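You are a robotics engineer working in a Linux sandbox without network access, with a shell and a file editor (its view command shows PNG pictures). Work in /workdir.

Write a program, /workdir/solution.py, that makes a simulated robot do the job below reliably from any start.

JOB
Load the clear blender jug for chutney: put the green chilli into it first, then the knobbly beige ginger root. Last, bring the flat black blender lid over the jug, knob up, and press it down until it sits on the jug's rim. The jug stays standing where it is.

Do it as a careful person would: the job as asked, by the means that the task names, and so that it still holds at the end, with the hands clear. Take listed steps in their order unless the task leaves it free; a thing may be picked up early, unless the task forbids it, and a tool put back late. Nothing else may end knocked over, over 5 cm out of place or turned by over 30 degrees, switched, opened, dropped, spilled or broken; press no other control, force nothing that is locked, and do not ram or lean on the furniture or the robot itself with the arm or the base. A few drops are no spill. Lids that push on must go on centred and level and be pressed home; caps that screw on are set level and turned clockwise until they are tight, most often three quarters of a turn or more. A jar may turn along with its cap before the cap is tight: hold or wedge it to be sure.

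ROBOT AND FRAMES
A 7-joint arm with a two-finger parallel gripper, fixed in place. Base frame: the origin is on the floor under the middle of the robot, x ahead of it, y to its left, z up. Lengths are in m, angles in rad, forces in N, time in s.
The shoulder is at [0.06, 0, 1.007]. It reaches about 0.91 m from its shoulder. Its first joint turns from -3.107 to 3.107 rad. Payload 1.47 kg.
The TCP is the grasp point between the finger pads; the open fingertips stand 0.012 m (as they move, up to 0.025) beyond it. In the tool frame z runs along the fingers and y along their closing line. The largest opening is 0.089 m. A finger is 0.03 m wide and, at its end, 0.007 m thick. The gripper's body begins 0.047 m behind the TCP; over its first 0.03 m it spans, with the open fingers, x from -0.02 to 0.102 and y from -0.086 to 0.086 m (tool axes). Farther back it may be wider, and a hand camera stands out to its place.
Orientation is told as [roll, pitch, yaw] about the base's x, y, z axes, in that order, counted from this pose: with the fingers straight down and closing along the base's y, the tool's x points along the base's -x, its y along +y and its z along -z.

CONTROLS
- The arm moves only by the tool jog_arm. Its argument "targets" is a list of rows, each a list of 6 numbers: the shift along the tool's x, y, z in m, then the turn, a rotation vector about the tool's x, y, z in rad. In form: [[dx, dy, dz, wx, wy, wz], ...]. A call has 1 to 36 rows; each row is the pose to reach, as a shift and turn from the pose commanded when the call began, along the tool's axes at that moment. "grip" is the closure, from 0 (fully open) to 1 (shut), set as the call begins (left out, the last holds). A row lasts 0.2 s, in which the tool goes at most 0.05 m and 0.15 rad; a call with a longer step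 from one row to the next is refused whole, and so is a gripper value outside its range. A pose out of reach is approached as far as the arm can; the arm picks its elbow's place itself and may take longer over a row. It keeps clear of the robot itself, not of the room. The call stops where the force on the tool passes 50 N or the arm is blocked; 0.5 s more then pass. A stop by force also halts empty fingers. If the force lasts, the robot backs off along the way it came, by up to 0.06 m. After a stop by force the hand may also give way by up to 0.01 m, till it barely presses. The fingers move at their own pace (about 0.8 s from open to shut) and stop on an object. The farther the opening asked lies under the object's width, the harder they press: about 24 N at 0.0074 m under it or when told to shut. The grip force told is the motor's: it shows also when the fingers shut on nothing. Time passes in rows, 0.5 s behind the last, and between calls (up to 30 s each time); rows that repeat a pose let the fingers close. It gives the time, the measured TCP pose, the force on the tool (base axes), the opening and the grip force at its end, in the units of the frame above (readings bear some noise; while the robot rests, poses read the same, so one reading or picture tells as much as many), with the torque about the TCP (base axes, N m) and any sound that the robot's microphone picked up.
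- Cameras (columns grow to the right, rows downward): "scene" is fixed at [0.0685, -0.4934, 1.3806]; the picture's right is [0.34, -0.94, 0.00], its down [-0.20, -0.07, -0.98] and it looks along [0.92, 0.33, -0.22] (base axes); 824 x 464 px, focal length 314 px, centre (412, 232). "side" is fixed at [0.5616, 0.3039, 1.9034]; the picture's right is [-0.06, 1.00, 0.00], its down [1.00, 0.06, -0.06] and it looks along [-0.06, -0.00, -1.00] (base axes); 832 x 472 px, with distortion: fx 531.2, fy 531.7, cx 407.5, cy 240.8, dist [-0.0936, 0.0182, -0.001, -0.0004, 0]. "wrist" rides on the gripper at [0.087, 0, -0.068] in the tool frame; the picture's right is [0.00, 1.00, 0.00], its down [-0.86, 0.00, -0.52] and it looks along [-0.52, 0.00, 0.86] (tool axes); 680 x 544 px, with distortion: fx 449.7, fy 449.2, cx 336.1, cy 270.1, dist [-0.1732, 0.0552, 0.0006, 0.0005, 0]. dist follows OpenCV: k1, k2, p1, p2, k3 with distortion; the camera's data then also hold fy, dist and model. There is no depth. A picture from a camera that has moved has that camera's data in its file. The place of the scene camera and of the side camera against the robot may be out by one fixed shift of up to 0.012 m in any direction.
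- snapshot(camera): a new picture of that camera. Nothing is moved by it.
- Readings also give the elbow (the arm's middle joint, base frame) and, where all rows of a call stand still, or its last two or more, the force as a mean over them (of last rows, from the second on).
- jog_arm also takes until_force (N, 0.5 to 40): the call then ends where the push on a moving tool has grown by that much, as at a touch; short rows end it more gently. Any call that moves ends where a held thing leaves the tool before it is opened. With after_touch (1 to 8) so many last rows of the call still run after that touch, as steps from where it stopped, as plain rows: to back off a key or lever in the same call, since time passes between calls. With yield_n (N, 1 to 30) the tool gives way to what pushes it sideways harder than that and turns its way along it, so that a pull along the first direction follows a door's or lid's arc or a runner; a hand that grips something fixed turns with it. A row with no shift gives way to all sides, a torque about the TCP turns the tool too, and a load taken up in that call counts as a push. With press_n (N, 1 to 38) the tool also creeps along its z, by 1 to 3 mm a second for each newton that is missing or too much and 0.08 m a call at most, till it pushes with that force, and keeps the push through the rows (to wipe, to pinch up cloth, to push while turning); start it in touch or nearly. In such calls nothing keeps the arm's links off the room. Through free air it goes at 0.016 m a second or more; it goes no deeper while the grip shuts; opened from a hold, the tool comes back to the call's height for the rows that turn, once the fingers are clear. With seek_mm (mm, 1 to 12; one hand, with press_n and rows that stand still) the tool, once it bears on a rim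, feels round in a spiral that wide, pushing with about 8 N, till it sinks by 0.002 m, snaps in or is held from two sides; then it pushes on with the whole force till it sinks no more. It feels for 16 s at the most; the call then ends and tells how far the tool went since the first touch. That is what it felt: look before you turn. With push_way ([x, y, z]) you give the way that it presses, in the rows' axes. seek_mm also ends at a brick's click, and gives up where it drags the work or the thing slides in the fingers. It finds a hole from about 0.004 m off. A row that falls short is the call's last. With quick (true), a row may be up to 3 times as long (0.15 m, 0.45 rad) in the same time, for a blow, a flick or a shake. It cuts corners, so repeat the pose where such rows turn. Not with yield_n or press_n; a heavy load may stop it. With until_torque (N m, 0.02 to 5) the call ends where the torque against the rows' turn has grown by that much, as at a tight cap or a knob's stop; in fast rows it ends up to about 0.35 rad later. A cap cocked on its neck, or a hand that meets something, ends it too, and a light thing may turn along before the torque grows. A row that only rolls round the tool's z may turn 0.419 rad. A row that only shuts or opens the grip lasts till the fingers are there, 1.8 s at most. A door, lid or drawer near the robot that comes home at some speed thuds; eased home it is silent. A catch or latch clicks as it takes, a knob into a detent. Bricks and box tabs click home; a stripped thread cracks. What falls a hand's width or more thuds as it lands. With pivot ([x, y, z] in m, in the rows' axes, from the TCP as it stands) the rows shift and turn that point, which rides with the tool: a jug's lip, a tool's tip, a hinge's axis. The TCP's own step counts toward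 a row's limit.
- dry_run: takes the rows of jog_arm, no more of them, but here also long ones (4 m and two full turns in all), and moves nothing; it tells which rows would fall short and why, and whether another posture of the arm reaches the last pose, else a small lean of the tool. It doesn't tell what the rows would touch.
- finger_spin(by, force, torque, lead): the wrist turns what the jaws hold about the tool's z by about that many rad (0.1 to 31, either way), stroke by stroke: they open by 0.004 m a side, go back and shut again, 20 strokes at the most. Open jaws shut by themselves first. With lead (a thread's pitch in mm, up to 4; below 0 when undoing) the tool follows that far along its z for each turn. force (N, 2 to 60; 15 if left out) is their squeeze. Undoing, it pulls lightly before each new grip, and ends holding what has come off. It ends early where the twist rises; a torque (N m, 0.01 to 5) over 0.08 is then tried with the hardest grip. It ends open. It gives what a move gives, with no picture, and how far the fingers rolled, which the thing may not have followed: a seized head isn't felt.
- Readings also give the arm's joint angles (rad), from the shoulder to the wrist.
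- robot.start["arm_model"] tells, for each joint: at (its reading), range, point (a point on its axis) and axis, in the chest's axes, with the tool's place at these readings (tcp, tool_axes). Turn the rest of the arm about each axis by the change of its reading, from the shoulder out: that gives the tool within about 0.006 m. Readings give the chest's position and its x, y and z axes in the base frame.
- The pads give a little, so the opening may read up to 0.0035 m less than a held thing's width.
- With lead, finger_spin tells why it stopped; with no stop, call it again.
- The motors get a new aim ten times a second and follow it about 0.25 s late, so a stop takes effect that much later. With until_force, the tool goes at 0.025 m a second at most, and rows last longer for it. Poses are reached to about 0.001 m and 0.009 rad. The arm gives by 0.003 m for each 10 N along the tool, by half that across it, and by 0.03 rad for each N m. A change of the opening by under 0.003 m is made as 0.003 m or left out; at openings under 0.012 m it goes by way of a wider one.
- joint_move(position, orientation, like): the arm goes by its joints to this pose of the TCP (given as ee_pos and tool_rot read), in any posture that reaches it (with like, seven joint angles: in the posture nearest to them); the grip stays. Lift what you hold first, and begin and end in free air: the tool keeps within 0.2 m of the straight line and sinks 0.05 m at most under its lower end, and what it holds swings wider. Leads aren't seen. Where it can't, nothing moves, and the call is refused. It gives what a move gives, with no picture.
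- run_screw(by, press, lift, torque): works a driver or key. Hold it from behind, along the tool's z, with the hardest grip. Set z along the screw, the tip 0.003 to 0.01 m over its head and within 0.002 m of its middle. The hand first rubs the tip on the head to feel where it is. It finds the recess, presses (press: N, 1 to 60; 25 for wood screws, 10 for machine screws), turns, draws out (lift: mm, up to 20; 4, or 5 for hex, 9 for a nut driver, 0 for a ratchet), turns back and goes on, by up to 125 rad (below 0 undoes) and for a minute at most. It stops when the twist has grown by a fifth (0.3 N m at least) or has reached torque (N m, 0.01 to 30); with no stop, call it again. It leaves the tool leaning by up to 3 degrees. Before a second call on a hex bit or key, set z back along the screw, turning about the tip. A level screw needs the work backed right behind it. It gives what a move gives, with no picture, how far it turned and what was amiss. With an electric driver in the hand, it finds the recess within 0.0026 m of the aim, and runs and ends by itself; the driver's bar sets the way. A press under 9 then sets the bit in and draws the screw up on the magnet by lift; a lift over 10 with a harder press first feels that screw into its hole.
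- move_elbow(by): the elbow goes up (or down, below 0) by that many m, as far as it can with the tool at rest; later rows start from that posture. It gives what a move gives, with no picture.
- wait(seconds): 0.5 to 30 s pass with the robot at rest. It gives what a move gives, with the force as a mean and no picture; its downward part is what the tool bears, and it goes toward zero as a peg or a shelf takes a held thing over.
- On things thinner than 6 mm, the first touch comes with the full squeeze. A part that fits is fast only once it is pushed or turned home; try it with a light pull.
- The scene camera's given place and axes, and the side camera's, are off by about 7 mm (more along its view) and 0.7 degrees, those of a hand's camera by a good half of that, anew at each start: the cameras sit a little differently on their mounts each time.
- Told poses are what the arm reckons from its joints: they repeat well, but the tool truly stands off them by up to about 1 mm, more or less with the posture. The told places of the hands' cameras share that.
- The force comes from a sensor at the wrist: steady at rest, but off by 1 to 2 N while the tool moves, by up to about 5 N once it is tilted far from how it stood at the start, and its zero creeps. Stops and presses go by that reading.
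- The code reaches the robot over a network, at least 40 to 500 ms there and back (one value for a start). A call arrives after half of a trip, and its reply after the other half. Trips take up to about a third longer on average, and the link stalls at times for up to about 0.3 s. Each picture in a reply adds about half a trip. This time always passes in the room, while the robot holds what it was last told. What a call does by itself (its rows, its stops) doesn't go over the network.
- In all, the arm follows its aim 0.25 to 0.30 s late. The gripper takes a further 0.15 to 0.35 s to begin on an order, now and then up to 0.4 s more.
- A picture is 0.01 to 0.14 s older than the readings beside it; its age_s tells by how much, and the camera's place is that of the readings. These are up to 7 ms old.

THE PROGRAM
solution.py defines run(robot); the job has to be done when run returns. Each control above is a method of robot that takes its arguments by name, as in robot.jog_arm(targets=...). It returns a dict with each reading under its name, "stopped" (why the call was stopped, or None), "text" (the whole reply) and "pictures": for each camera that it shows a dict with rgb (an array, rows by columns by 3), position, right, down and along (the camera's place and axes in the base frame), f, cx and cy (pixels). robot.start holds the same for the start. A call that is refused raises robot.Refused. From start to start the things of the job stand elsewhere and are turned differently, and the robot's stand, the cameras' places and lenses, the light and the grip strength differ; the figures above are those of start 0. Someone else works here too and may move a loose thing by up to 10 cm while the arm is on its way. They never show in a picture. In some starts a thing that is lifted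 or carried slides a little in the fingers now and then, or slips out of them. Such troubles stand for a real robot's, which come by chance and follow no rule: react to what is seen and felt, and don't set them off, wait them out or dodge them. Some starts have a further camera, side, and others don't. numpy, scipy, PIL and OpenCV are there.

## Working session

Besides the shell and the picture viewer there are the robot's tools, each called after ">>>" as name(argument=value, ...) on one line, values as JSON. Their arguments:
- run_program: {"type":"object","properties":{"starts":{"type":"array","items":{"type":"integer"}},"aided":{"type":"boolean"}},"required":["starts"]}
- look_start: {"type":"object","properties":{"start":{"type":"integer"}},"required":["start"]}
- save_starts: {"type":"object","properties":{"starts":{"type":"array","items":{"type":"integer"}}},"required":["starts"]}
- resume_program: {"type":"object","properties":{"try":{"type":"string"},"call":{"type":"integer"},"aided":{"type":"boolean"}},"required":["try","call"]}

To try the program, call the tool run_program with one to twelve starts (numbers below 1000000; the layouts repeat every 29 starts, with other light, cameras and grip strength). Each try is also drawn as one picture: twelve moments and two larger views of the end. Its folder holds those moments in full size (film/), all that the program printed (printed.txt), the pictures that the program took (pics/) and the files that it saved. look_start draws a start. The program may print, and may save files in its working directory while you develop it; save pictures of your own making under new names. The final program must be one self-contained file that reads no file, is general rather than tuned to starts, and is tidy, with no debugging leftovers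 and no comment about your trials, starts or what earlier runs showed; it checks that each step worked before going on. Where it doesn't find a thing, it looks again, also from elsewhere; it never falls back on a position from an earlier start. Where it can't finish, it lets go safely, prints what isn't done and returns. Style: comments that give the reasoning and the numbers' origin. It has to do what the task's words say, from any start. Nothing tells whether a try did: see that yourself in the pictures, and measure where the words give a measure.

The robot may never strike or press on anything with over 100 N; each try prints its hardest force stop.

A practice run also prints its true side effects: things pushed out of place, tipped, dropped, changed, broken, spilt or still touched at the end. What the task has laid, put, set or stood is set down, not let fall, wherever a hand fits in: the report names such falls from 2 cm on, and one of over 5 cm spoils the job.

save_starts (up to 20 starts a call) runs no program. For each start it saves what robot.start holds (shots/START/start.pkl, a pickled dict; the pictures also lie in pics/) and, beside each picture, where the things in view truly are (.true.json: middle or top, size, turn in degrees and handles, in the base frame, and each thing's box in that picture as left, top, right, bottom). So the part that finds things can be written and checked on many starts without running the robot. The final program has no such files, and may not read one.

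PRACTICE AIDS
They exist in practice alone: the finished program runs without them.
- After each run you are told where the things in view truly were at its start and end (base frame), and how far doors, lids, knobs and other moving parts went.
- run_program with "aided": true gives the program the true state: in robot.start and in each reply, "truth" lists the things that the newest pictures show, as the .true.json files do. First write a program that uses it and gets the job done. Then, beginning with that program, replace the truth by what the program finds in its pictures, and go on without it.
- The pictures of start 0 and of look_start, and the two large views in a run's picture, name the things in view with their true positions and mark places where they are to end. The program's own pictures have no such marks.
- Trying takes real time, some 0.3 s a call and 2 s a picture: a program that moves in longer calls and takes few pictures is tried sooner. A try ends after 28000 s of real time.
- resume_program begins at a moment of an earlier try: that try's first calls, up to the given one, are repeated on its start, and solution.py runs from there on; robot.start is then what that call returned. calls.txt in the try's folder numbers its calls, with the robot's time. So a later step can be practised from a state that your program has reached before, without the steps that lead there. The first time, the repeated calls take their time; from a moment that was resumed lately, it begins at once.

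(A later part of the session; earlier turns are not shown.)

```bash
        return np.c_[grid, np.full(len(grid), self.middle[2])]


def find_food(views, name, grey, top, near=None):
    """The food on the worktop that most views agree on, as the view from most nearly above shows
    it, or None.  Things of its colour at other heights don't line up between the views."""
    z = top + FOODS[name]["thick"] / 2
    found = [Food(name, view, pixels, z) for view in views for pixels in food_blobs(view, name, grey)]
    found = [f for f in found if f.likeness() > 0.02 and (near is None or np.linalg.norm(f.middle - near) < 0.2)]
    groups = [[g for g in found if np.linalg.norm(g.middle - f.middle) < 0.025] for f in found]
    group = max(groups, key=lambda foods: sum(f.likeness() for f in foods), default=[])
    if sum(f.likeness() for f in group) < 0.1:
        return None
    return max(group, key=lambda f: f.whole + 0.5 * f.likeness() - 3 * np.linalg.norm((f.view.at - f.middle)[:2]))


def coverage(view, name, grey, points):
    """The share of the visible points that show the food's colour."""
    pixels = view.project(points)
    pixels = pixels[view.sees(pixels)]
    return view.read(food_mask(view, name, grey), pixels).mean() if len(pixels) >= 5 else 0.0


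def low_clutter(food, grey):
    """Places near the food where something else lies: strongly coloured, or thin and bright."""
    view = food.view
    grid = plan_grid(food.middle, 0.09, 0.002)
    plan, valid = view.plan(view.rgb, grid, food.middle[2] + 0.008)
    plan = plan / (grey / grey.mean()) + 4
    light = cv2.GaussianBlur(plan.mean(2), (0, 0), 0.8)
    coloured = plan.max(2) > 1.6 * plan.min(2)
    glinting = light > 1.9 * ndimage.grey_opening(light, size=9)
    own = view.plan(food_mask(view, food.name, grey).astype(np.float32), grid, food.middle[2] + 0.008)[0] > 0.2
    return grid[(coloured | glinting) & valid & ~ndimage.binary_dilation(own, iterations=3)]


def grips_on(food):
    """Ways to pinch the food, best first: (cost, middle, direction across the pads, width).

    A good pinch touches at two points that face each other, well inside the 0.03 m wide pads,
    on a line through the food's middle of mass.
    """
    grips = []
    for turn, slide in itertools.product(np.linspace(-0.5, 0.5, 11), np.linspace(-0.036, 0.036, 19)):
        along, across = compass(food.angle + turn), compass(food.angle + turn + np.pi / 2)
        x, y = (food.outline - food.middle) @ along - slide, (food.outline - food.middle) @ across
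        under = abs(x) < 0.016
        if under.sum() < 8:
            continue
        x, y = x[under], y[under]
        left, right = x[y > y.max() - 0.0012], x[y < y.min() + 0.0012]
        width = np.ptp(y)
        skew = max(left.min() - right.max(), right.min() - left.max(), 0) / width
        outermost = max(abs(left).min(), abs(right).min())
        if 0.012 < width < FULL_GAP - 0.012:
            # A thin food is swung square to the pads, so only a thick one may be taken askew.
            askew = abs(turn) * (0.5 if width > 0.04 else 4)
            cost = abs(slide) / 0.02 + 4 * skew + max(outermost - 0.007, 0) / 0.008 + askew
            grips.append((cost, food.middle + slide * along + across * (y.max() + y.min()) / 2, food.angle + turn, width))
    return sorted(grips, key=lambda grip: grip[0])


# ==== The arm ====================================================================================

class Arm:
    """Moves the hand through poses and keeps its last readings."""

    def __init__(self, robot):
        self.robot = robot
        model = robot.start["arm_model"]
        joints, tcp, along = np.array(model["point"]), np.array(model["tcp"]), np.array(model["axis"][6])
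        chest = np.array(robot.start["chest axes"]).T
        self.shoulder = robot.start["chest position"] + chest @ joints[1]
        self.span = np.linalg.norm(joints[3] - joints[1]) + np.linalg.norm(joints[5] - joints[3])
        self.wrist_back = (tcp - joints[5]) @ along
        self.wrist_aside = np.linalg.norm(tcp - joints[5] - self.wrist_back * along)
        self.note(robot.start)

    def note(self, reply):
        roll, lean, yaw = reply["tool_rot"]
        self.pose = np.r_[reply["ee_pos"], roll, lean, self.heading_at(reply["ee_pos"], yaw - np.pi)]
        self.gap, self.reply = reply["finger_gap"], reply
        return reply

    def bearing(self, point):
        return np.arctan2(point[1] - self.shoulder[1], point[0] - self.shoulder[0])

    def distance(self, points):
        return np.linalg.norm(np.asarray(points)[..., :2] - self.shoulder[:2], axis=-1)

    def heading_at(self, point, heading):
        """The last joint is in the middle of its range when the camera faces away from the robot,
        so headings are counted within half a turn of that."""
        return self.bearing(point) + wrap(heading - self.bearing(point))

    def around(self, bearing, distance, z, lean, turn=0.0):
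        x, y, _ = self.shoulder + distance * compass(bearing)
        return np.array([x, y, z, 0, lean, bearing + turn])

    def wrists(self, poses):
        """Where the wrist joint is when it lies as near to the shoulder as it can."""
        along = axes_of(poses)[..., 2]
        back = poses[..., :3] - self.wrist_back * along
        inward = self.shoulder - back
        inward = inward - along * (inward * along).sum(-1, keepdims=True)
        return back + self.wrist_aside * inward / np.linalg.norm(inward, axis=-1, keepdims=True)

    def spare_reach(self, poses):
        """How far the arm is from being stretched, or folded to under 0.28 m."""
        length = np.linalg.norm(self.wrists(poses) - self.shoulder, axis=-1)
        return np.minimum(self.span - length, length - 0.28)

    def rows(self, poses):
        tool = axes_of(self.pose)
        turns = Rotation.from_matrix(tool.T @ axes_of(poses)).as_rotvec()
        return np.c_[(poses[:, :3] - self.pose[:3]) @ tool, turns].tolist()

    def can_follow(self, way):
        reply = self.robot.dry_run(targets=self.rows(steps([self.pose, *way], 0.1, 0.3)[:36]))
        return "row" not in str(reply.get("would fall short", "")).split("(")[0]

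    def follow(self, way, gently=False):
        """Go through these poses in free air."""
        poses = steps([self.pose, *way], *((0.025, 0.08) if gently else (0.04, 0.125)))
        poses = np.vstack([poses, poses[-1]])       # a row to settle in, so that pictures are sharp
        for start in range(0, len(poses), 36):
            self.note(self.robot.jog_arm(targets=self.rows(poses[start:start + 36])))
            if self.reply["stopped"]:
                raise Setback("a move was stopped: " + self.reply["stopped"])
        if self.misses(way[-1], 0.012):
            raise Setback("the arm fell short of a pose")

    def misses(self, pose, limit):
        turn = Rotation.from_matrix(axes_of(self.pose).T @ axes_of(pose)).magnitude()
        return np.linalg.norm(self.pose[:3] - pose[:3]) > limit or turn > 10 * limit

    def settle(self, pose):
        """Take out what a long move leaves over: its rows count from a pose known to 0.009 rad."""
        for _ in range(2):
            if self.misses(pose, 0.0012):
                self.follow([pose])

    def feel(self, pose, step=0.003):
        """Creep to the pose; True if something was touched on the way.  The arm stops 0.25 s late,
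        so at 3 mm a row it presses 4 mm, or about 12 N, past a touch."""
        poses = steps([self.pose, pose], step, 0.03)
        for start in range(0, len(poses), 36):
            if self.note(self.robot.jog_arm(targets=self.rows(poses[start:start + 36]), until_force=TOUCH))["stopped"]:
                return True
        return False

    def press_down(self, force):
        way = (axes_of(self.pose).T @ -UP).tolist()
        return self.note(self.robot.jog_arm(targets=[[0.0] * 6] * 8, press_n=force, push_way=way))

    def set_gap(self, gap):
        self.note(self.robot.jog_arm(targets=[[0.0] * 6], grip=float(np.clip(1 - gap / FULL_GAP, 0, 1))))

    def swing_to(self, pose):
        """Go to a pose by the joints, into the posture with the elbow up and the wrist unwound."""
        like = [float(self.bearing(pose)), -0.2, 0.0, 1.8, 0.0, 1.0, float(self.bearing(pose) - pose[5])]
        orientation = [float(pose[3]), float(pose[4]), float(wrap(pose[5] + np.pi))]
        try:
            self.note(self.robot.joint_move(position=pose[:3].tolist(), orientation=orientation, like=like))
        except self.robot.Refused:
            self.follow([pose])


# ==== The job ====================================================================================

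class Job:
    def __init__(self, robot):
        self.robot, self.arm = robot, Arm(robot)
        self.mount = np.zeros(6)
        self.top = self.grey = None     # the worktop's height and colour
        self.bare = None                # bearings, and how far out the bare worktop goes at each
        self.jug = self.handle = None   # the jug's foot, and the direction of its handle
        self.places = {}                # where the loose things were last seen
        self.load = None                # spheres of the held thing, in the tool frame
        self.taken_at = None            # the pose and the opening with which it was taken

    # ---- Moving clear of things -----------------------------------------------------------------

    def spheres(self, poses, gap):
        """The hand, its load and the wrist joint at these poses: middles and radii."""
        poses = np.atleast_2d(poses)
        body = hand_spheres(gap) if self.load is None else np.vstack([hand_spheres(gap), self.load])
        middles = poses[:, None, :3] + body[:, :3] @ axes_of(poses).transpose(0, 2, 1)
        return np.concatenate([middles, self.arm.wrists(poses)[:, None]], 1), np.r_[body[:, 3], 0.07]

    def room(self, poses, gap, hollow=False, lid=True):
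        """Per pose, the clearance from the jug and the lid.  A hollow jug may be reached into."""
        points, radii = self.spheres(poses, gap)
        if self.jug is None:
            return points[..., 2].min(1) - (self.top + JUG_HEIGHT)
        local = points - self.jug
        out = np.hypot(local[..., 0], local[..., 1]) - np.interp(local[..., 2], *JUG_WALL)
        out = abs(out + 0.002) - 0.002 if hollow else out
        clear = beside_and_over(out, local[..., 2] - JUG_HEIGHT)
        for point in handle_line(self.jug, self.handle, 14):
            clear = np.minimum(clear, np.linalg.norm(points - point, axis=-1) - HANDLE_TUBE - 0.002)
        if lid and "lid" in self.places:
            local = points - self.places["lid"]
            out = np.hypot(local[..., 0], local[..., 1]) - LID_RADIUS
            clear = np.minimum(clear, beside_and_over(out, local[..., 2] - LID_HEIGHT))
        return (clear - radii).min(1)

    def overreach(self, poses, gap):
        """Per pose, how far the hand goes past the bare worktop, lower than the 0.17 m to which a
        stove with its pans stands."""
        points, radii = self.spheres(poses, gap)
        bearings = np.arctan2(points[..., 1] - self.arm.shoulder[1], points[..., 0] - self.arm.shoulder[0])
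        past = self.arm.distance(points) + radii - np.interp(bearings, *self.bare)
        return np.maximum(np.minimum(past, self.top + 0.17 + radii - points[..., 2]), 0).max(1)

    def lifted(self, pose):
        """The pose raised until all of the hand and its load passes over the jug, and drawn in as
        far as the arm's reach asks."""
        points, radii = self.spheres(pose, self.arm.gap)
        pose = moved(pose, UP * max(self.top + JUG_HEIGHT + 0.04 - (points[0, :, 2] - radii).min(), 0))
        while self.arm.spare_reach(pose) < 0.006 and self.arm.distance(pose) > 0.55:
            pose = moved(pose, -0.005 * compass(self.arm.bearing(pose)))
        return pose

    def route(self, start, goal):
        """The simplest way that keeps 0.03 m from the jug, or as far as its own ends do."""
        back, ahead = (moved(pose, -0.08 * axes_of(pose)[:, 2]) for pose in (start, goal))
        ways = [[goal], [self.lifted(start), goal], [self.lifted(goal), goal],
                [self.lifted(start), self.lifted(goal), goal],
                [back, self.lifted(back), goal], [self.lifted(start), self.lifted(ahead), ahead, goal],
                [back, self.lifted(back), self.lifted(ahead), ahead, goal]]
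        wanted = min(0.03, self.room(np.array([start, goal]), self.arm.gap).min() - 0.002)
        rated = []
        for way in ways:
            poses = steps([start, *way], 0.01, 0.05)
            if self.arm.spare_reach(poses).min() > min(0.003, self.arm.spare_reach(start)):
                rated.append((min(self.room(poses, self.arm.gap).min(), wanted), -len(rated), way))
                if rated[-1][0] >= wanted:
                    break
        if not rated or max(rated)[0] < min(wanted, 0.005):
            return None
        return max(rated)[2]

    def go(self, goal):
        way = self.route(self.arm.pose, goal)
        if way is None:
            raise Setback("there is no clear way for the hand")
        self.arm.follow(way, gently=self.load is not None)
        self.check_hold()

    def check_hold(self):
        """Fingers that lose their load shut, and no load is thinner than 6 mm."""
        if self.load is not None and self.arm.gap < 0.006:
            self.load = None
            raise Setback("the load slipped out of the fingers")

    # ---- Looking --------------------------------------------------------------------------------

    def snap(self, hide_load=True):
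        view = View(self.robot.snapshot(camera="wrist")["pictures"]["wrist"], self.arm.pose, self.arm.gap, self.mount)
        if self.load is not None and hide_load:
            grown = np.vstack([self.load[:, :3] + step * self.load[:, 3:] for step in np.vstack([np.eye(3), -np.eye(3)])])
            view.hide(self.arm.pose[:3] + grown @ axes_of(self.arm.pose).T)
        return view

    def look_at(self, point, back=0.0, aside=0.0, height=0.40):
        """A view of a point from so high over the worktop, so far toward the robot and to the left.
        From 0.40 m the fingertips stay 0.07 m over the jug.  The point is put a little above the
        picture's middle, where the fingers don't cover it."""
        bearing = self.arm.bearing(point)
        back = max(back, self.arm.distance(point) - 0.75)
        eye = np.r_[point[:2], self.top + height] - back * compass(bearing) + aside * compass(bearing + np.pi / 2)
        lean = CAMERA_TILT + np.arctan2(back, eye[2] - point[2]) - 0.06
        pose = np.r_[eye, 0, lean, bearing]
        self.go(moved(pose, -axes_of(pose) @ CAMERA))
        return self.snap()

    def sweep(self, bearings, lean=0.62):
        """Pictures along an arc at the height at which the hand starts; from there each takes in
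        0.8 by 0.6 m of a worktop, the outer half of the arm's reach."""
        views = []
        for bearing in bearings:
            self.arm.swing_to(self.arm.around(bearing, 0.48, self.arm.shoulder[2] + 0.22, lean))
            views.append(self.snap())
        return views

    def survey(self):
        """Calibrate the camera, map the worktop and find the jug, the lid and the foods."""
        arm, low = self.arm, self.arm.shoulder[2] + 0.135
        arm.set_gap(FULL_GAP)
        views = self.sweep((1.65, 1.25, 0.8, 0.35, -0.1))
        # Views from three other sides tell a turn of the camera's mount from a shift.
        for pose in (arm.around(0.3, 0.52, low, 0.1, -1.5), arm.around(0.6, 0.38, low, 0.9),
                     arm.around(0.95, 0.5, low, 0.1, 1.5)):
            arm.follow([pose])
            views.append(self.snap())
        self.mount, self.top = calibrate(views)
        for view in views:
            view.remount(self.mount)
        self.grey = worktop_colour(views)
        middle = np.mean([view.at for view in views], axis=0)
        self.map_worktop(bare_worktop(views, self.top, middle))
        for name in ("jug", "lid", *FOODS):
            place = self.spot(name, views)
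            if place is not None:
                self.places[name] = place
        if "jug" in self.places:
            self.jug = self.places.pop("jug")
            self.handle = handle_direction(views, self.jug)
        else:
            self.find_jug()

    def map_worktop(self, bare):
        sectors = np.rint(self.arm.bearing(bare.T) / 0.02).astype(int)
        known = np.unique(sectors)
        if len(known) < 10:
            raise Setback("no bare worktop shows in the pictures")
        far = [self.arm.distance(bare[sectors == k]).max() for k in known]
        self.bare = known * 0.02, ndimage.median_filter(far, 5)

    def spot(self, name, views):
        """Where these views show the thing on the worktop, or None."""
        if name in FOODS:
            food = find_food(views, name, self.grey, self.top)
            return food and food.middle
        eyes = np.array([view.at[:2] for view in views])
        middle = np.r_[(eyes.min(0) + eyes.max(0)) / 2, self.top]
        return ring_search(views, JUG_RINGS if name == "jug" else LID_RINGS, middle, np.ptp(eyes, axis=0).max() / 2 + 0.3)

    def search(self, name):
        """Look for a lost thing, first where the job's things lie, then all round and farther out."""
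        print("looking for the", name)
        self.arm.follow([self.lifted(self.arm.pose)])
        for bearings, lean in (((-0.2, 0.2, 0.6, 1.0, 1.4, 1.8), 0.62), (np.linspace(2.0, -1.2, 9), 0.8)):
            place = self.spot(name, self.sweep(bearings, lean))
            if place is not None:
                return place
        raise GiveUp("the %s is nowhere to be seen" % name)

    def find_jug(self):
        """Find the jug and its handle anew, from three sides."""
        near, self.jug = self.jug, None
        for _ in range(2):
            near = self.search("jug") if near is None else near
            views = [self.look_at(near, back, aside, 0.46) for back, aside in ((0, 0), (0.1, 0.1), (0.1, -0.1))]
            near = ring_search(views, JUG_RINGS, near, 0.2)
            if near is not None:
                self.jug, self.handle = near, handle_direction(views, near)
                return
        raise Setback("the jug doesn't show from close by")

    def check_jug(self, view, refine=False):
        """Make sure that the jug stands where it was, if the view shows enough of it.  Returns
        whether it does."""
        foot, match, share = ring_refine([view], JUG_RINGS, self.jug)
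        if share < 0.25 or match > 0.27:
            if refine and share > 0.5 and match > 0.4:
                self.jug = foot
            return True
        foot = ring_search([view], JUG_RINGS, self.jug, 0.15)
        if foot is not None and np.linalg.norm(foot - self.jug) < 0.005:
            return True
        print("the jug isn't where it was")
        self.jug = self.jug if foot is None else foot
        self.arm.follow([self.lifted(self.arm.pose)], gently=True)
        self.find_jug()
        return False

    # ---- The foods ------------------------------------------------------------------------------

    def locate_food(self, name):
        """The food as a view from right above shows it."""
        place, backs = self.places.pop(name, None), [0.0, 0.0, 0.0, 0.12]
        for back in backs:
            place = self.search(name) if place is None else place
            view = self.look_at(place, back)
            if not self.check_jug(view):
                continue
            food = find_food([view], name, self.grey, self.top, place)
            if food is None:
                place = None
                continue
            self.places[name] = food.middle
            if food.whole and np.linalg.norm(food.middle - place) < 0.05:
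                return food
            place = food.middle
        raise Setback("the %s doesn't show whole from above" % name)

    def plan_grasps(self, food):
        """Grasps, best first: (pose, opening, width).  Upright ones hold best; the hand leans only
        to reach far out or to keep clear of the jug and of whatever else is near."""
        clutter, ground = low_clutter(food, self.grey), food.middle[2] - FOODS[food.name]["thick"] / 2
        options = []
        for cost, middle, angle, width in grips_on(food)[:14]:
            gap = min(width + 0.02, FULL_GAP)
            # A roll lifts one fingertip; by more than 8 mm and it would pass over the food's side.
            rolls = [r for r in np.linspace(-0.45, 0.45, 7) if width * abs(np.sin(r)) < 0.008]
            poses = np.array([np.r_[middle, roll, lean, self.arm.heading_at(middle, angle + flip)] for roll, lean, flip
                              in itertools.product(rolls, np.linspace(-0.45, 0.6, 8), (0, np.pi))])
            tools = axes_of(poses)
            # A leaning pad reaches lowest near one corner, so that part of it takes the food.
            poses[:, :3] += tools[:, :, 0] * np.clip(poses[:, 4:5] * 0.02, -0.008, 0.008)
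            corners = np.array([(x, side * (g / 2 + 0.007), tip_reach(g)) for g in (gap, width)
                                for x in (-0.015, 0.015) for side in (-1, 1)])
            # The fingertips end 2.5 mm over the worktop, whose height is known to 2 mm.
            spare = poses[:, 2] + (tools[:, 2] @ corners.T).min(1) - (ground + 0.0025)
            poses[:, :3] -= tools[:, :, 2] * (spare / tools[:, 2, 2])[:, None]
            above = np.c_[poses[:, :3] - 0.05 * tools[:, :, 2], poses[:, 3:]]
            room = np.minimum(self.room(poses, gap), self.room(above, gap))
            reach = np.minimum(self.arm.spare_reach(poses), self.arm.spare_reach(above))
            turn = abs(poses[:, 5] - self.arm.bearing(middle))
            costs = (cost + 8 * poses[:, 4] ** 2 + 12 * poses[:, 3] ** 2 + 0.2 * turn + 3 * np.maximum(turn - 2.3, 0)
                     + np.maximum(0.025 - room, 0) / 0.006 + np.maximum(0.02 - reach, 0) / 0.01
                     + self.overreach(poses, gap) / 0.01 + self.on_clutter(poses, gap, clutter, ground) / 0.003)
            options += [(c, pose, gap, width) for c, pose in zip(costs[(room > 0.004) & (reach > 0.004) & (turn < 2.9)],
                                                                 poses[(room > 0.004) & (reach > 0.004) & (turn < 2.9)])]
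        return [option[1:] for option in sorted(options, key=lambda option: option[0])]

    def on_clutter(self, poses, gap, clutter, ground):
        """Per pose, how far the fingers come within 3 mm of utensils, taken to be 0.03 m high."""
        if not len(clutter):
            return 0.0
        points, radii = self.spheres(poses, gap)
        low = (points[..., 2] - radii < ground + 0.03)
        near = np.full(low.shape, 1.0)
        near[low] = np.linalg.norm(points[low][:, None, :2] - clutter, axis=-1).min(1)
        return np.maximum(0.003 + radii - near, 0).max(1)

    def choose(self, options, above):
        """The first option whose pose, and the pose above it, the arm finds it can follow to."""
        for option in options[:25]:
            way = self.route(self.arm.pose, above(option[0]))
            if way is not None and self.arm.can_follow([*way, option[0]]):
                return option
        raise Setback("no pose for the hand is both clear and within reach")

    def take_food(self, name, tried):
        """Pick the food up.  tried lists the grasps that failed on it as it lies; returns its core
        in the tool frame."""
        arm = self.arm
        arm.set_gap(FULL_GAP)
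        food = self.locate_food(name)
        core = food.core()

        def above(pose):
            return moved(pose, -0.05 * axes_of(pose)[:, 2])

        options = self.plan_grasps(food)
        options.sort(key=lambda option: sum(np.linalg.norm(option[0][:3] - t[:3]) < 0.007 for t in tried))
        pose, gap, width = self.choose(options, above)
        arm.set_gap(gap)
        self.go(above(pose))
        arm.settle(above(pose))
        if coverage(self.snap(), name, self.grey, core) < 0.75:
            raise Setback("the %s isn't where it was" % name)
        tried.append(pose)
        touched = arm.feel(pose)
        # A touch within 6 mm of the end is the worktop; a higher one is a thing in the way.
        if arm.pose[2] > pose[2] + 0.006 or coverage(self.snap(), name, self.grey, core) < 0.6:
            arm.follow([above(pose)])
            raise Setback("the fingers didn't come down on both sides of the " + name)
        if touched:
            arm.follow([moved(arm.pose, UP * (0.002 + tip_reach(width) - tip_reach(gap)))])
        arm.set_gap(0)
        self.taken_at = arm.pose, gap
        if not 0.5 * width < arm.gap < width + 0.008:
            arm.set_gap(gap)
            arm.follow([above(pose)])
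            raise Setback("the fingers didn't close on the " + name)
        tool, rim = axes_of(arm.pose), food.outline[::max(len(food.outline) // 40, 1)]
        rim = rim + (food.middle - rim) * (0.006 / np.linalg.norm(food.middle - rim, axis=1, keepdims=True))
        self.load = np.c_[(rim - arm.pose[:3]) @ tool, np.full(len(rim), 0.009)]
        core = (core - arm.pose[:3]) @ tool
        arm.follow([above(pose)], gently=True)
        self.check_hold()
        return core

    def plan_drops(self, name, gap):
        """Poses for letting the food go, lowest first.  The knuckles are wider than the jug, so
        only the fingertips go in: as deep as leaves 7 mm of room when they are open."""
        bearing, options = self.arm.bearing(self.jug), []
        taken_lean = self.taken_at[0][4]
        for turn, more in itertools.product((0, -0.7, 0.7, -1.4, 1.4), (0, 0.15, 0.3)):
            pose = np.r_[0, 0, 0, 0, taken_lean + FOODS[name]["slope"] + more, bearing + turn]
            load = self.load[:, :3] @ axes_of(pose).T
            middle, _ = cv2.minEnclosingCircle((load[:, :2] * 1000).astype(np.float32))
            pose[:3] = self.jug + [-middle[0] / 1000, -middle[1] / 1000, JUG_HEIGHT + 0.015 - (load[:, 2] - 0.009).min()]
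            hover = self.lifted(pose)[2] - 0.02
            poses = np.array([moved(pose, UP * (z - pose[2])) for z in np.arange(hover, pose[2] - 0.12, -0.003)])
            fits = (self.room(poses, gap, hollow=True) > 0.007) & (self.arm.spare_reach(poses) > 0.006)
            depth = np.argmin(np.r_[fits, False])
            if depth:
                height = poses[depth - 1, 2] + load[:, 2].mean()
                options.append((height + 0.008 * abs(turn) + 0.03 * max(pose[4] - 0.9, 0), poses[depth - 1], hover))
        return [option[1:] for option in sorted(options, key=lambda option: option[0])]

    def drop_food(self, name, core):
        """Carry the held food to the jug, lower it in and let it go."""
        arm = self.arm
        for _ in range(3):
            gap = min(arm.gap + 0.016, FULL_GAP)
            options = self.plan_drops(name, gap)
            hovers = {id(pose): hover for pose, hover in options}

            def above(pose):
                return moved(pose, UP * (hovers[id(pose)] - pose[2]))

            pose, _ = self.choose(options, above)
            self.go(above(pose))
            arm.settle(above(pose))
            if self.check_jug(self.snap()):
                break
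        else:
            raise Setback("the jug doesn't stay in one place")
        held = coverage(self.snap(hide_load=False), name, self.grey, arm.pose[:3] + core @ axes_of(arm.pose).T)
        print("held", held)
        blocked = arm.feel(pose, step=0.004)
        self.check_hold()
        if blocked and (self.spheres(arm.pose, arm.gap)[0][0, -len(self.load) - 1:-1, 2].mean() > self.top + JUG_HEIGHT):
            arm.follow([above(pose)], gently=True)
            raise Setback("the %s caught on the jug's rim" % name)
        arm.set_gap(gap)
        self.load = None
        arm.follow([above(pose)])

    def in_jug(self, name):
        """Whether the food lies in the jug, seen straight down its axis."""
        self.arm.set_gap(FULL_GAP)
        view = self.look_at(self.jug, height=0.44)
        if not self.check_jug(view, refine=True):
            view = self.look_at(self.jug, height=0.44)
        # Food on the jug's floor has its middle about 0.055 m up and 0.035 m from the axis at the
        # most; lying outside against the foot, it would seem 0.05 m from it or more.
        foods = [Food(name, view, pixels, self.top + 0.055) for pixels in food_blobs(view, name, self.grey)]
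        inside = sum(f.area for f in foods if np.linalg.norm((f.middle - self.jug)[:2]) < 0.044)
        return 0.3 < inside / FOODS[name]["area"] < 2.0

    def put_in(self, name):
        tried = []
        for _ in range(8):
            carried = False
            try:
                core = self.take_food(name, tried)
                carried = True
                self.drop_food(name, core)
            except Setback as setback:
                print(setback)
                self.let_go()
            try:
                if carried and self.in_jug(name):
                    self.places.pop(name, None)
                    print("the %s is in the jug" % name)
                    return
            except Setback as setback:
                print(setback)
        raise GiveUp("the %s couldn't be put into the jug" % name)

    # ---- The lid --------------------------------------------------------------------------------

    def locate_lid(self):
        """The lid's foot on the worktop, seen from right above."""
        place = self.places.pop("lid", None)
        for _ in range(4):
            place = self.search("lid") if place is None else np.r_[place[:2], self.top]
            view = self.look_at(place)
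            if not self.check_jug(view):
                continue
            foot = ring_search([view], LID_RINGS, place, 0.2)
            if foot is not None and np.linalg.norm(foot - place) < 0.05:
                self.places["lid"] = foot
                return foot
            place = foot
        raise Setback("the lid doesn't show from above")

    def knob_pose(self, foot, lean, heading):
        """The pose whose pads pinch the knob's middle, their lower corners 1 mm over the lid."""
        pose = np.r_[foot, 0, lean, heading]
        pad = np.array([-min(0.025 * lean, 0.007), 0, tip_reach(KNOB)])
        rise = LID_SHOULDER + 0.001 + (0.015 + pad[0]) * np.sin(lean)
        return moved(pose, UP * rise - axes_of(pose) @ pad)

    def take_lid(self, foot):
        """Pick the lid up by its knob; returns its foot and normal in the tool frame."""
        arm, gap, options = self.arm, KNOB + 0.018, []
        over_jug = self.jug + UP * (JUG_HEIGHT + 0.04)
        # The lid stays level, so the lean it is taken with has to reach over the jug as well.
        for lean, turn in itertools.product((0.1, 0.2, 0.3, 0.4, 0.5), np.linspace(-1.2, 1.2, 7)):
            pose = self.knob_pose(foot, lean, arm.bearing(foot) + turn)
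            poses = np.array([pose, moved(pose, 0.05 * UP), self.knob_pose(over_jug, lean, arm.bearing(self.jug))])
            room, reach = self.room(poses[:2], gap, lid=False).min(), arm.spare_reach(poses).min()
            if room > 0.004 and reach > 0.006:
                cost = 3 * lean + 0.3 * abs(turn) + max(0.025 - room, 0) / 0.006 + max(0.03 - reach, 0) / 0.02
                options.append((cost + self.overreach(pose, gap)[0] / 0.01, pose))

        def above(pose):
            return moved(pose, 0.05 * UP)

        pose, = self.choose([option[1:] for option in sorted(options, key=lambda option: option[0])], above)
        arm.set_gap(gap)
        self.go(above(pose))
        seen, match, _ = ring_refine([self.snap()], LID_RINGS, foot)
        if match < 0.35:
            raise Setback("the lid isn't where it was")
        pose = moved(pose, seen - foot)
        arm.follow([moved(pose, 0.015 * UP)])
        arm.settle(moved(pose, 0.015 * UP))
        # The knob is only 12 mm high, so the fingertips feel for the lid's top beside it.
        advance = tip_reach(KNOB) - tip_reach(gap)
        touched = arm.feel(moved(pose, -UP * (advance + 0.006)), step=0.0015)
        print("lid touch", touched, arm.pose[2] - (pose[2] - advance - 0.001))
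        if arm.pose[2] > pose[2] + 0.003 or not touched:
            arm.follow([above(pose)])
            raise Setback("the fingers didn't come down beside the lid's knob")
        arm.follow([moved(arm.pose, UP * (advance + 0.0007))])
        arm.set_gap(0)
        self.taken_at = arm.pose, gap
        # The pads give by up to 3.5 mm.
        if abs(arm.gap - KNOB) > 0.007:
            arm.set_gap(gap)
            arm.follow([above(pose)])
            raise Setback("the fingers didn't close on the lid's knob")
        del self.places["lid"]
        self.hold_lid((seen - arm.pose[:3]) @ axes_of(arm.pose), UP @ axes_of(arm.pose))
        self.see_held_lid()
        arm.follow([above(arm.pose)], gently=True)
        self.check_hold()

    def hold_lid(self, foot, normal):
        self.lid_in_hand = foot, normal
        edge = circles(foot[None], normal[None], LID_RADIUS - 0.011, 0.011, 36)[0]
        self.load = np.c_[np.vstack([edge, (edge + foot + 0.011 * normal) / 2]), np.full(72, 0.012)]

    def see_held_lid(self):
        """Measure how the lid sits in the fingers now."""
        view, tool, (foot, normal) = self.snap(hide_load=False), axes_of(self.arm.pose), self.lid_in_hand
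        foot, normal, match = fit_lid([view], self.arm.pose[:3] + tool @ foot, tool @ normal, 0.008, 0.12)
        print("held lid", np.round(foot, 4), np.round(normal, 3), round(match, 2), np.round((foot - self.arm.pose[:3]) @ tool, 4))
        if match < 0.35:
            raise Setback("the lid doesn't show in the fingers as it should")
        self.hold_lid((foot - self.arm.pose[:3]) @ tool, normal @ tool)

    def lid_pose(self, foot):
        """The pose that holds the lid level with its foot at this place."""
        held, normal = self.lid_in_hand
        # The worktop's normal in the tool frame is (sin lean, sin roll cos lean, -cos roll cos lean).
        pose = np.r_[foot, np.arctan2(normal[1], -normal[2]), np.arcsin(normal[0]), self.arm.bearing(self.jug)]
        return moved(pose, -axes_of(pose) @ held)

    def seat_lid(self):
        """Lower the held lid onto the jug, press it home and let it go."""
        arm = self.arm
        for _ in range(4):
            rim = self.jug + UP * JUG_HEIGHT
            # The lid hides what is right under it, so the jug is looked at from 0.13 m short of it.
            self.go(self.lid_pose(rim + 0.035 * UP - 0.13 * compass(arm.bearing(rim))))
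            if not self.check_jug(self.snap()):
                continue
            self.go(self.lid_pose(rim + 0.012 * UP))
            self.see_held_lid()
            over, home = self.lid_pose(rim + 0.006 * UP), self.lid_pose(rim - LID_PLUG * UP)
            arm.follow([over], gently=True)
            arm.settle(over)
            touched = arm.feel(moved(home, -0.008 * UP), step=0.002)
            self.check_hold()
            print("lid stop", touched, arm.pose[:3] - home[:3])
            # A plug that lands on the rim stops 12 mm high; half of that tells the two apart.
            if touched and arm.pose[2] < home[2] + LID_PLUG / 2:
                arm.press_down(PRESS)
                print("pressed", arm.pose[:3] - home[:3], arm.reply["force"])
                arm.set_gap(KNOB + 0.018)
                self.load, self.places["lid"] = None, rim - LID_PLUG * UP
                arm.follow([self.lifted(moved(arm.pose, 0.04 * UP))])
                return
            print("the lid's plug didn't go in")
            arm.follow([self.lid_pose(rim + 0.02 * UP)], gently=True)
            self.see_held_lid()
        raise Setback("the lid doesn't go in")

    def lid_on_jug(self):
        """The lid's foot and normal if it lies on top of the jug, else None."""
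        self.arm.set_gap(FULL_GAP)
        home = self.jug + UP * (JUG_HEIGHT - LID_PLUG)
        views = [self.look_at(home, back, height=0.45) for back in (0.0, 0.12)]
        foot, normal, match = fit_lid(views, home + 0.004 * UP, UP, 0.012, 0.1)
        print("lid on jug", np.round(foot - home, 4), np.round(normal, 3), round(match, 2))
        return (foot, normal) if match > 0.4 else None

    def close_jug(self):
        foot = None
        for _ in range(8):
            carried = False
            try:
                self.take_lid(self.locate_lid() if foot is None else foot)
                carried = True
                self.seat_lid()
            except Setback as setback:
                print(setback)
                self.let_go()
            try:
                lid = self.lid_on_jug() if carried or foot is not None else None
            except Setback as setback:
                print(setback)
                continue
            foot = lid and lid[0]
            # With one side of its plug on the rim, the lid would be 6 mm high and 0.09 rad askew.
            if lid and foot[2] < self.top + JUG_HEIGHT - LID_PLUG + 0.004 and tilt_of(lid[1]) < 0.04:
                print("the lid sits on the jug's rim")
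                return
        raise GiveUp("the lid couldn't be seated on the jug")

    # ---- Mending --------------------------------------------------------------------------------

    def let_go(self):
        """Set a load down where it was taken from, and raise the hand over everything."""
        arm = self.arm
        try:
            if self.load is not None and arm.gap >= 0.006:
                pose, gap = self.taken_at
                self.go(moved(pose, 0.06 * UP))
                arm.feel(moved(pose, -0.004 * UP))
                arm.set_gap(gap)
                self.load = None
                arm.follow([moved(pose, -0.05 * axes_of(pose)[:, 2])])
        except Setback as setback:
            print(setback)
        if arm.gap < 0.006:
            self.load = None


def beside_and_over(beside, over):
    """The distance from an upright cylinder, given how far a point is beside it and over it."""
    return np.where((beside > 0) & (over > 0), np.hypot(beside, over), np.maximum(beside, over))


def run(robot):
    job = Job(robot)
    todo = ["put the chilli into the jug", "put the ginger into the jug", "press the lid onto the jug"]
    try:
        job.survey()
        for name in FOODS:
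            job.put_in(name)
            todo.pop(0)
        job.close_jug()
        print("done: the chilli and the ginger are in the jug and its lid is on")
    except (GiveUp, Setback, robot.Refused) as trouble:
        job.let_go()
        print("stopped, because %s; not done: %s" % (trouble, ", ".join(todo)))
E
cat > dev/wrap.py <<'E'


# ---- development wrapper
import pickle as _pk, traceback as _tb, builtins as _bi
_run = run
class _Rec:
    def __init__(s, r):
        s.r = r; s.start = r.start; s.Refused = r.Refused; s.log = []; s.truth = {}; s.n = 0; s.t = 0
        s.see(r.start)
    def see(s, rep):
        s.t = rep.get('time', s.t)
        for t in rep.get('truth') or []:
            if t['name'] in ('chilli', 'ginger root', 'blender lid', 'blender jug'):
                s.truth[t['name']] = t
    def __getattr__(s, name):
        def call(**kw):
            s.n += 1
            try: rep = getattr(s.r, name)(**kw)
            except s.r.Refused as e:
                s.log.append((name, kw, str(e))); s.f.write('%d %s REFUSED %s\n' % (s.n, name, e)); raise
            s.log.append((name, kw, rep)); s.see(rep)
            k = {a: (len(b) if a == 'targets' else b) for a, b in kw.items() if a not in ('like', 'push_way', 'camera', 'position', 'orientation')}
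            tr = ' '.join('%s%s/%s/%s' % (t['name'].split()[-1][:3] if t['name'] != 'ginger root' else 'gin', t['centre'], t['yaw'], t['tilt']) for t in rep.get('truth') or [] if t['name'] in s.truth) if name == 'snapshot' else ''
            txt = '' if name == 'snapshot' else rep['text'][:200] if name == 'dry_run' else '%s %s %s F%s gap %s q%s %s %s' % (rep['time'], rep['ee_pos'], rep['tool_rot'], rep['force'], rep['finger_gap'], [round(x, 1) for x in rep['joint angles']], (rep['stopped'] or '')[:110], rep.get('heard', ''))
            s.f.write(('%d %s %s %s %s' % (s.n, name[:4], k or '', txt, tr)).replace(', ', ',') + '\n'); s.f.flush()
            return rep
        return call
def run(robot):
    global print
    rec = _Rec(robot); rec.f = open('log.txt', 'w')
    def print(*a):
        rec.f.write('>>> ' + ' '.join(map(str, a)) + '\n')
        if str(a[0]).startswith(('done', 'stopped')): _bi.print(*a)
    try: _run(rec)
    except Exception:
        rec.f.write(_tb.format_exc()); raise
    finally:
        rec.f.close(); _pk.dump(dict(start=robot.start, log=rec.log), open('rec.pkl', 'wb'))
E
cat dev/core.py dev/wrap.py > solution.py; python3 -c "import solution"; df -h /workdir | tail -1
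```

```text
/dev/vda        252G  2.1G   80G   3% /
```

>>> run_program(starts=[5], aided=true)

```text
start 5: the program ran to its end; ended at 159 s after 95 calls; force stops 0; side effects: none; picture: runs/010_start5/film.png
truly, at the start (base frame, m): chilli middle [0.409, 0.226, 0.81], turned -8.0 degrees; blender jug middle [0.403, 0.462, 0.903], turned 134.0 degrees; ginger root middle [0.271, 0.354, 0.814], turned -85.0 degrees; blender lid middle [0.648, 0.023, 0.819], turned 92.0 degrees
truly, at the end (base frame, m): chilli middle [0.445, 0.441, 0.856], turned 59.0 degrees; blender jug middle [0.403, 0.462, 0.903], turned 134.0 degrees; ginger root middle [0.408, 0.447, 0.849], turned -100.0 degrees; blender lid middle [0.42, 0.444, 1.012], turned 141.0 degrees; right burner knob middle [0.539, 0.575, 0.881], turned to 0.0 degrees (shut 0.0, open 170.0)
truly, parts that move: right burner knob turns from 0 (shut) to 170 (open) degrees: 0 at the start, 0 to 0 on the way, 0 at the end; middle burner knob turns from 0 (shut) to 170 (open) degrees: 0 at the start, 0 to 0 on the way, 0 at the end; right pot cupboard door turns from 0 (shut) to 108 (open) degrees: 0 at the start, 0 to 0 on the way, 0 at the end; left pot cupboard door turns from 0 (shut) to 108 (open) degrees: 0 at the start, 0 to 0 on the way, 0 at the end; top right drawers drawer slides from 0 (shut) to 475 (open) mm: 0 at the start, 0 to 0 on the way, 0 at the end; second right drawers drawer slides from 0 (shut) to 475 (open) mm: 0 at the start, 0 to 0 on the way, 0 at the end
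done: the chilli and the ginger are in the jug and its lid is on
```

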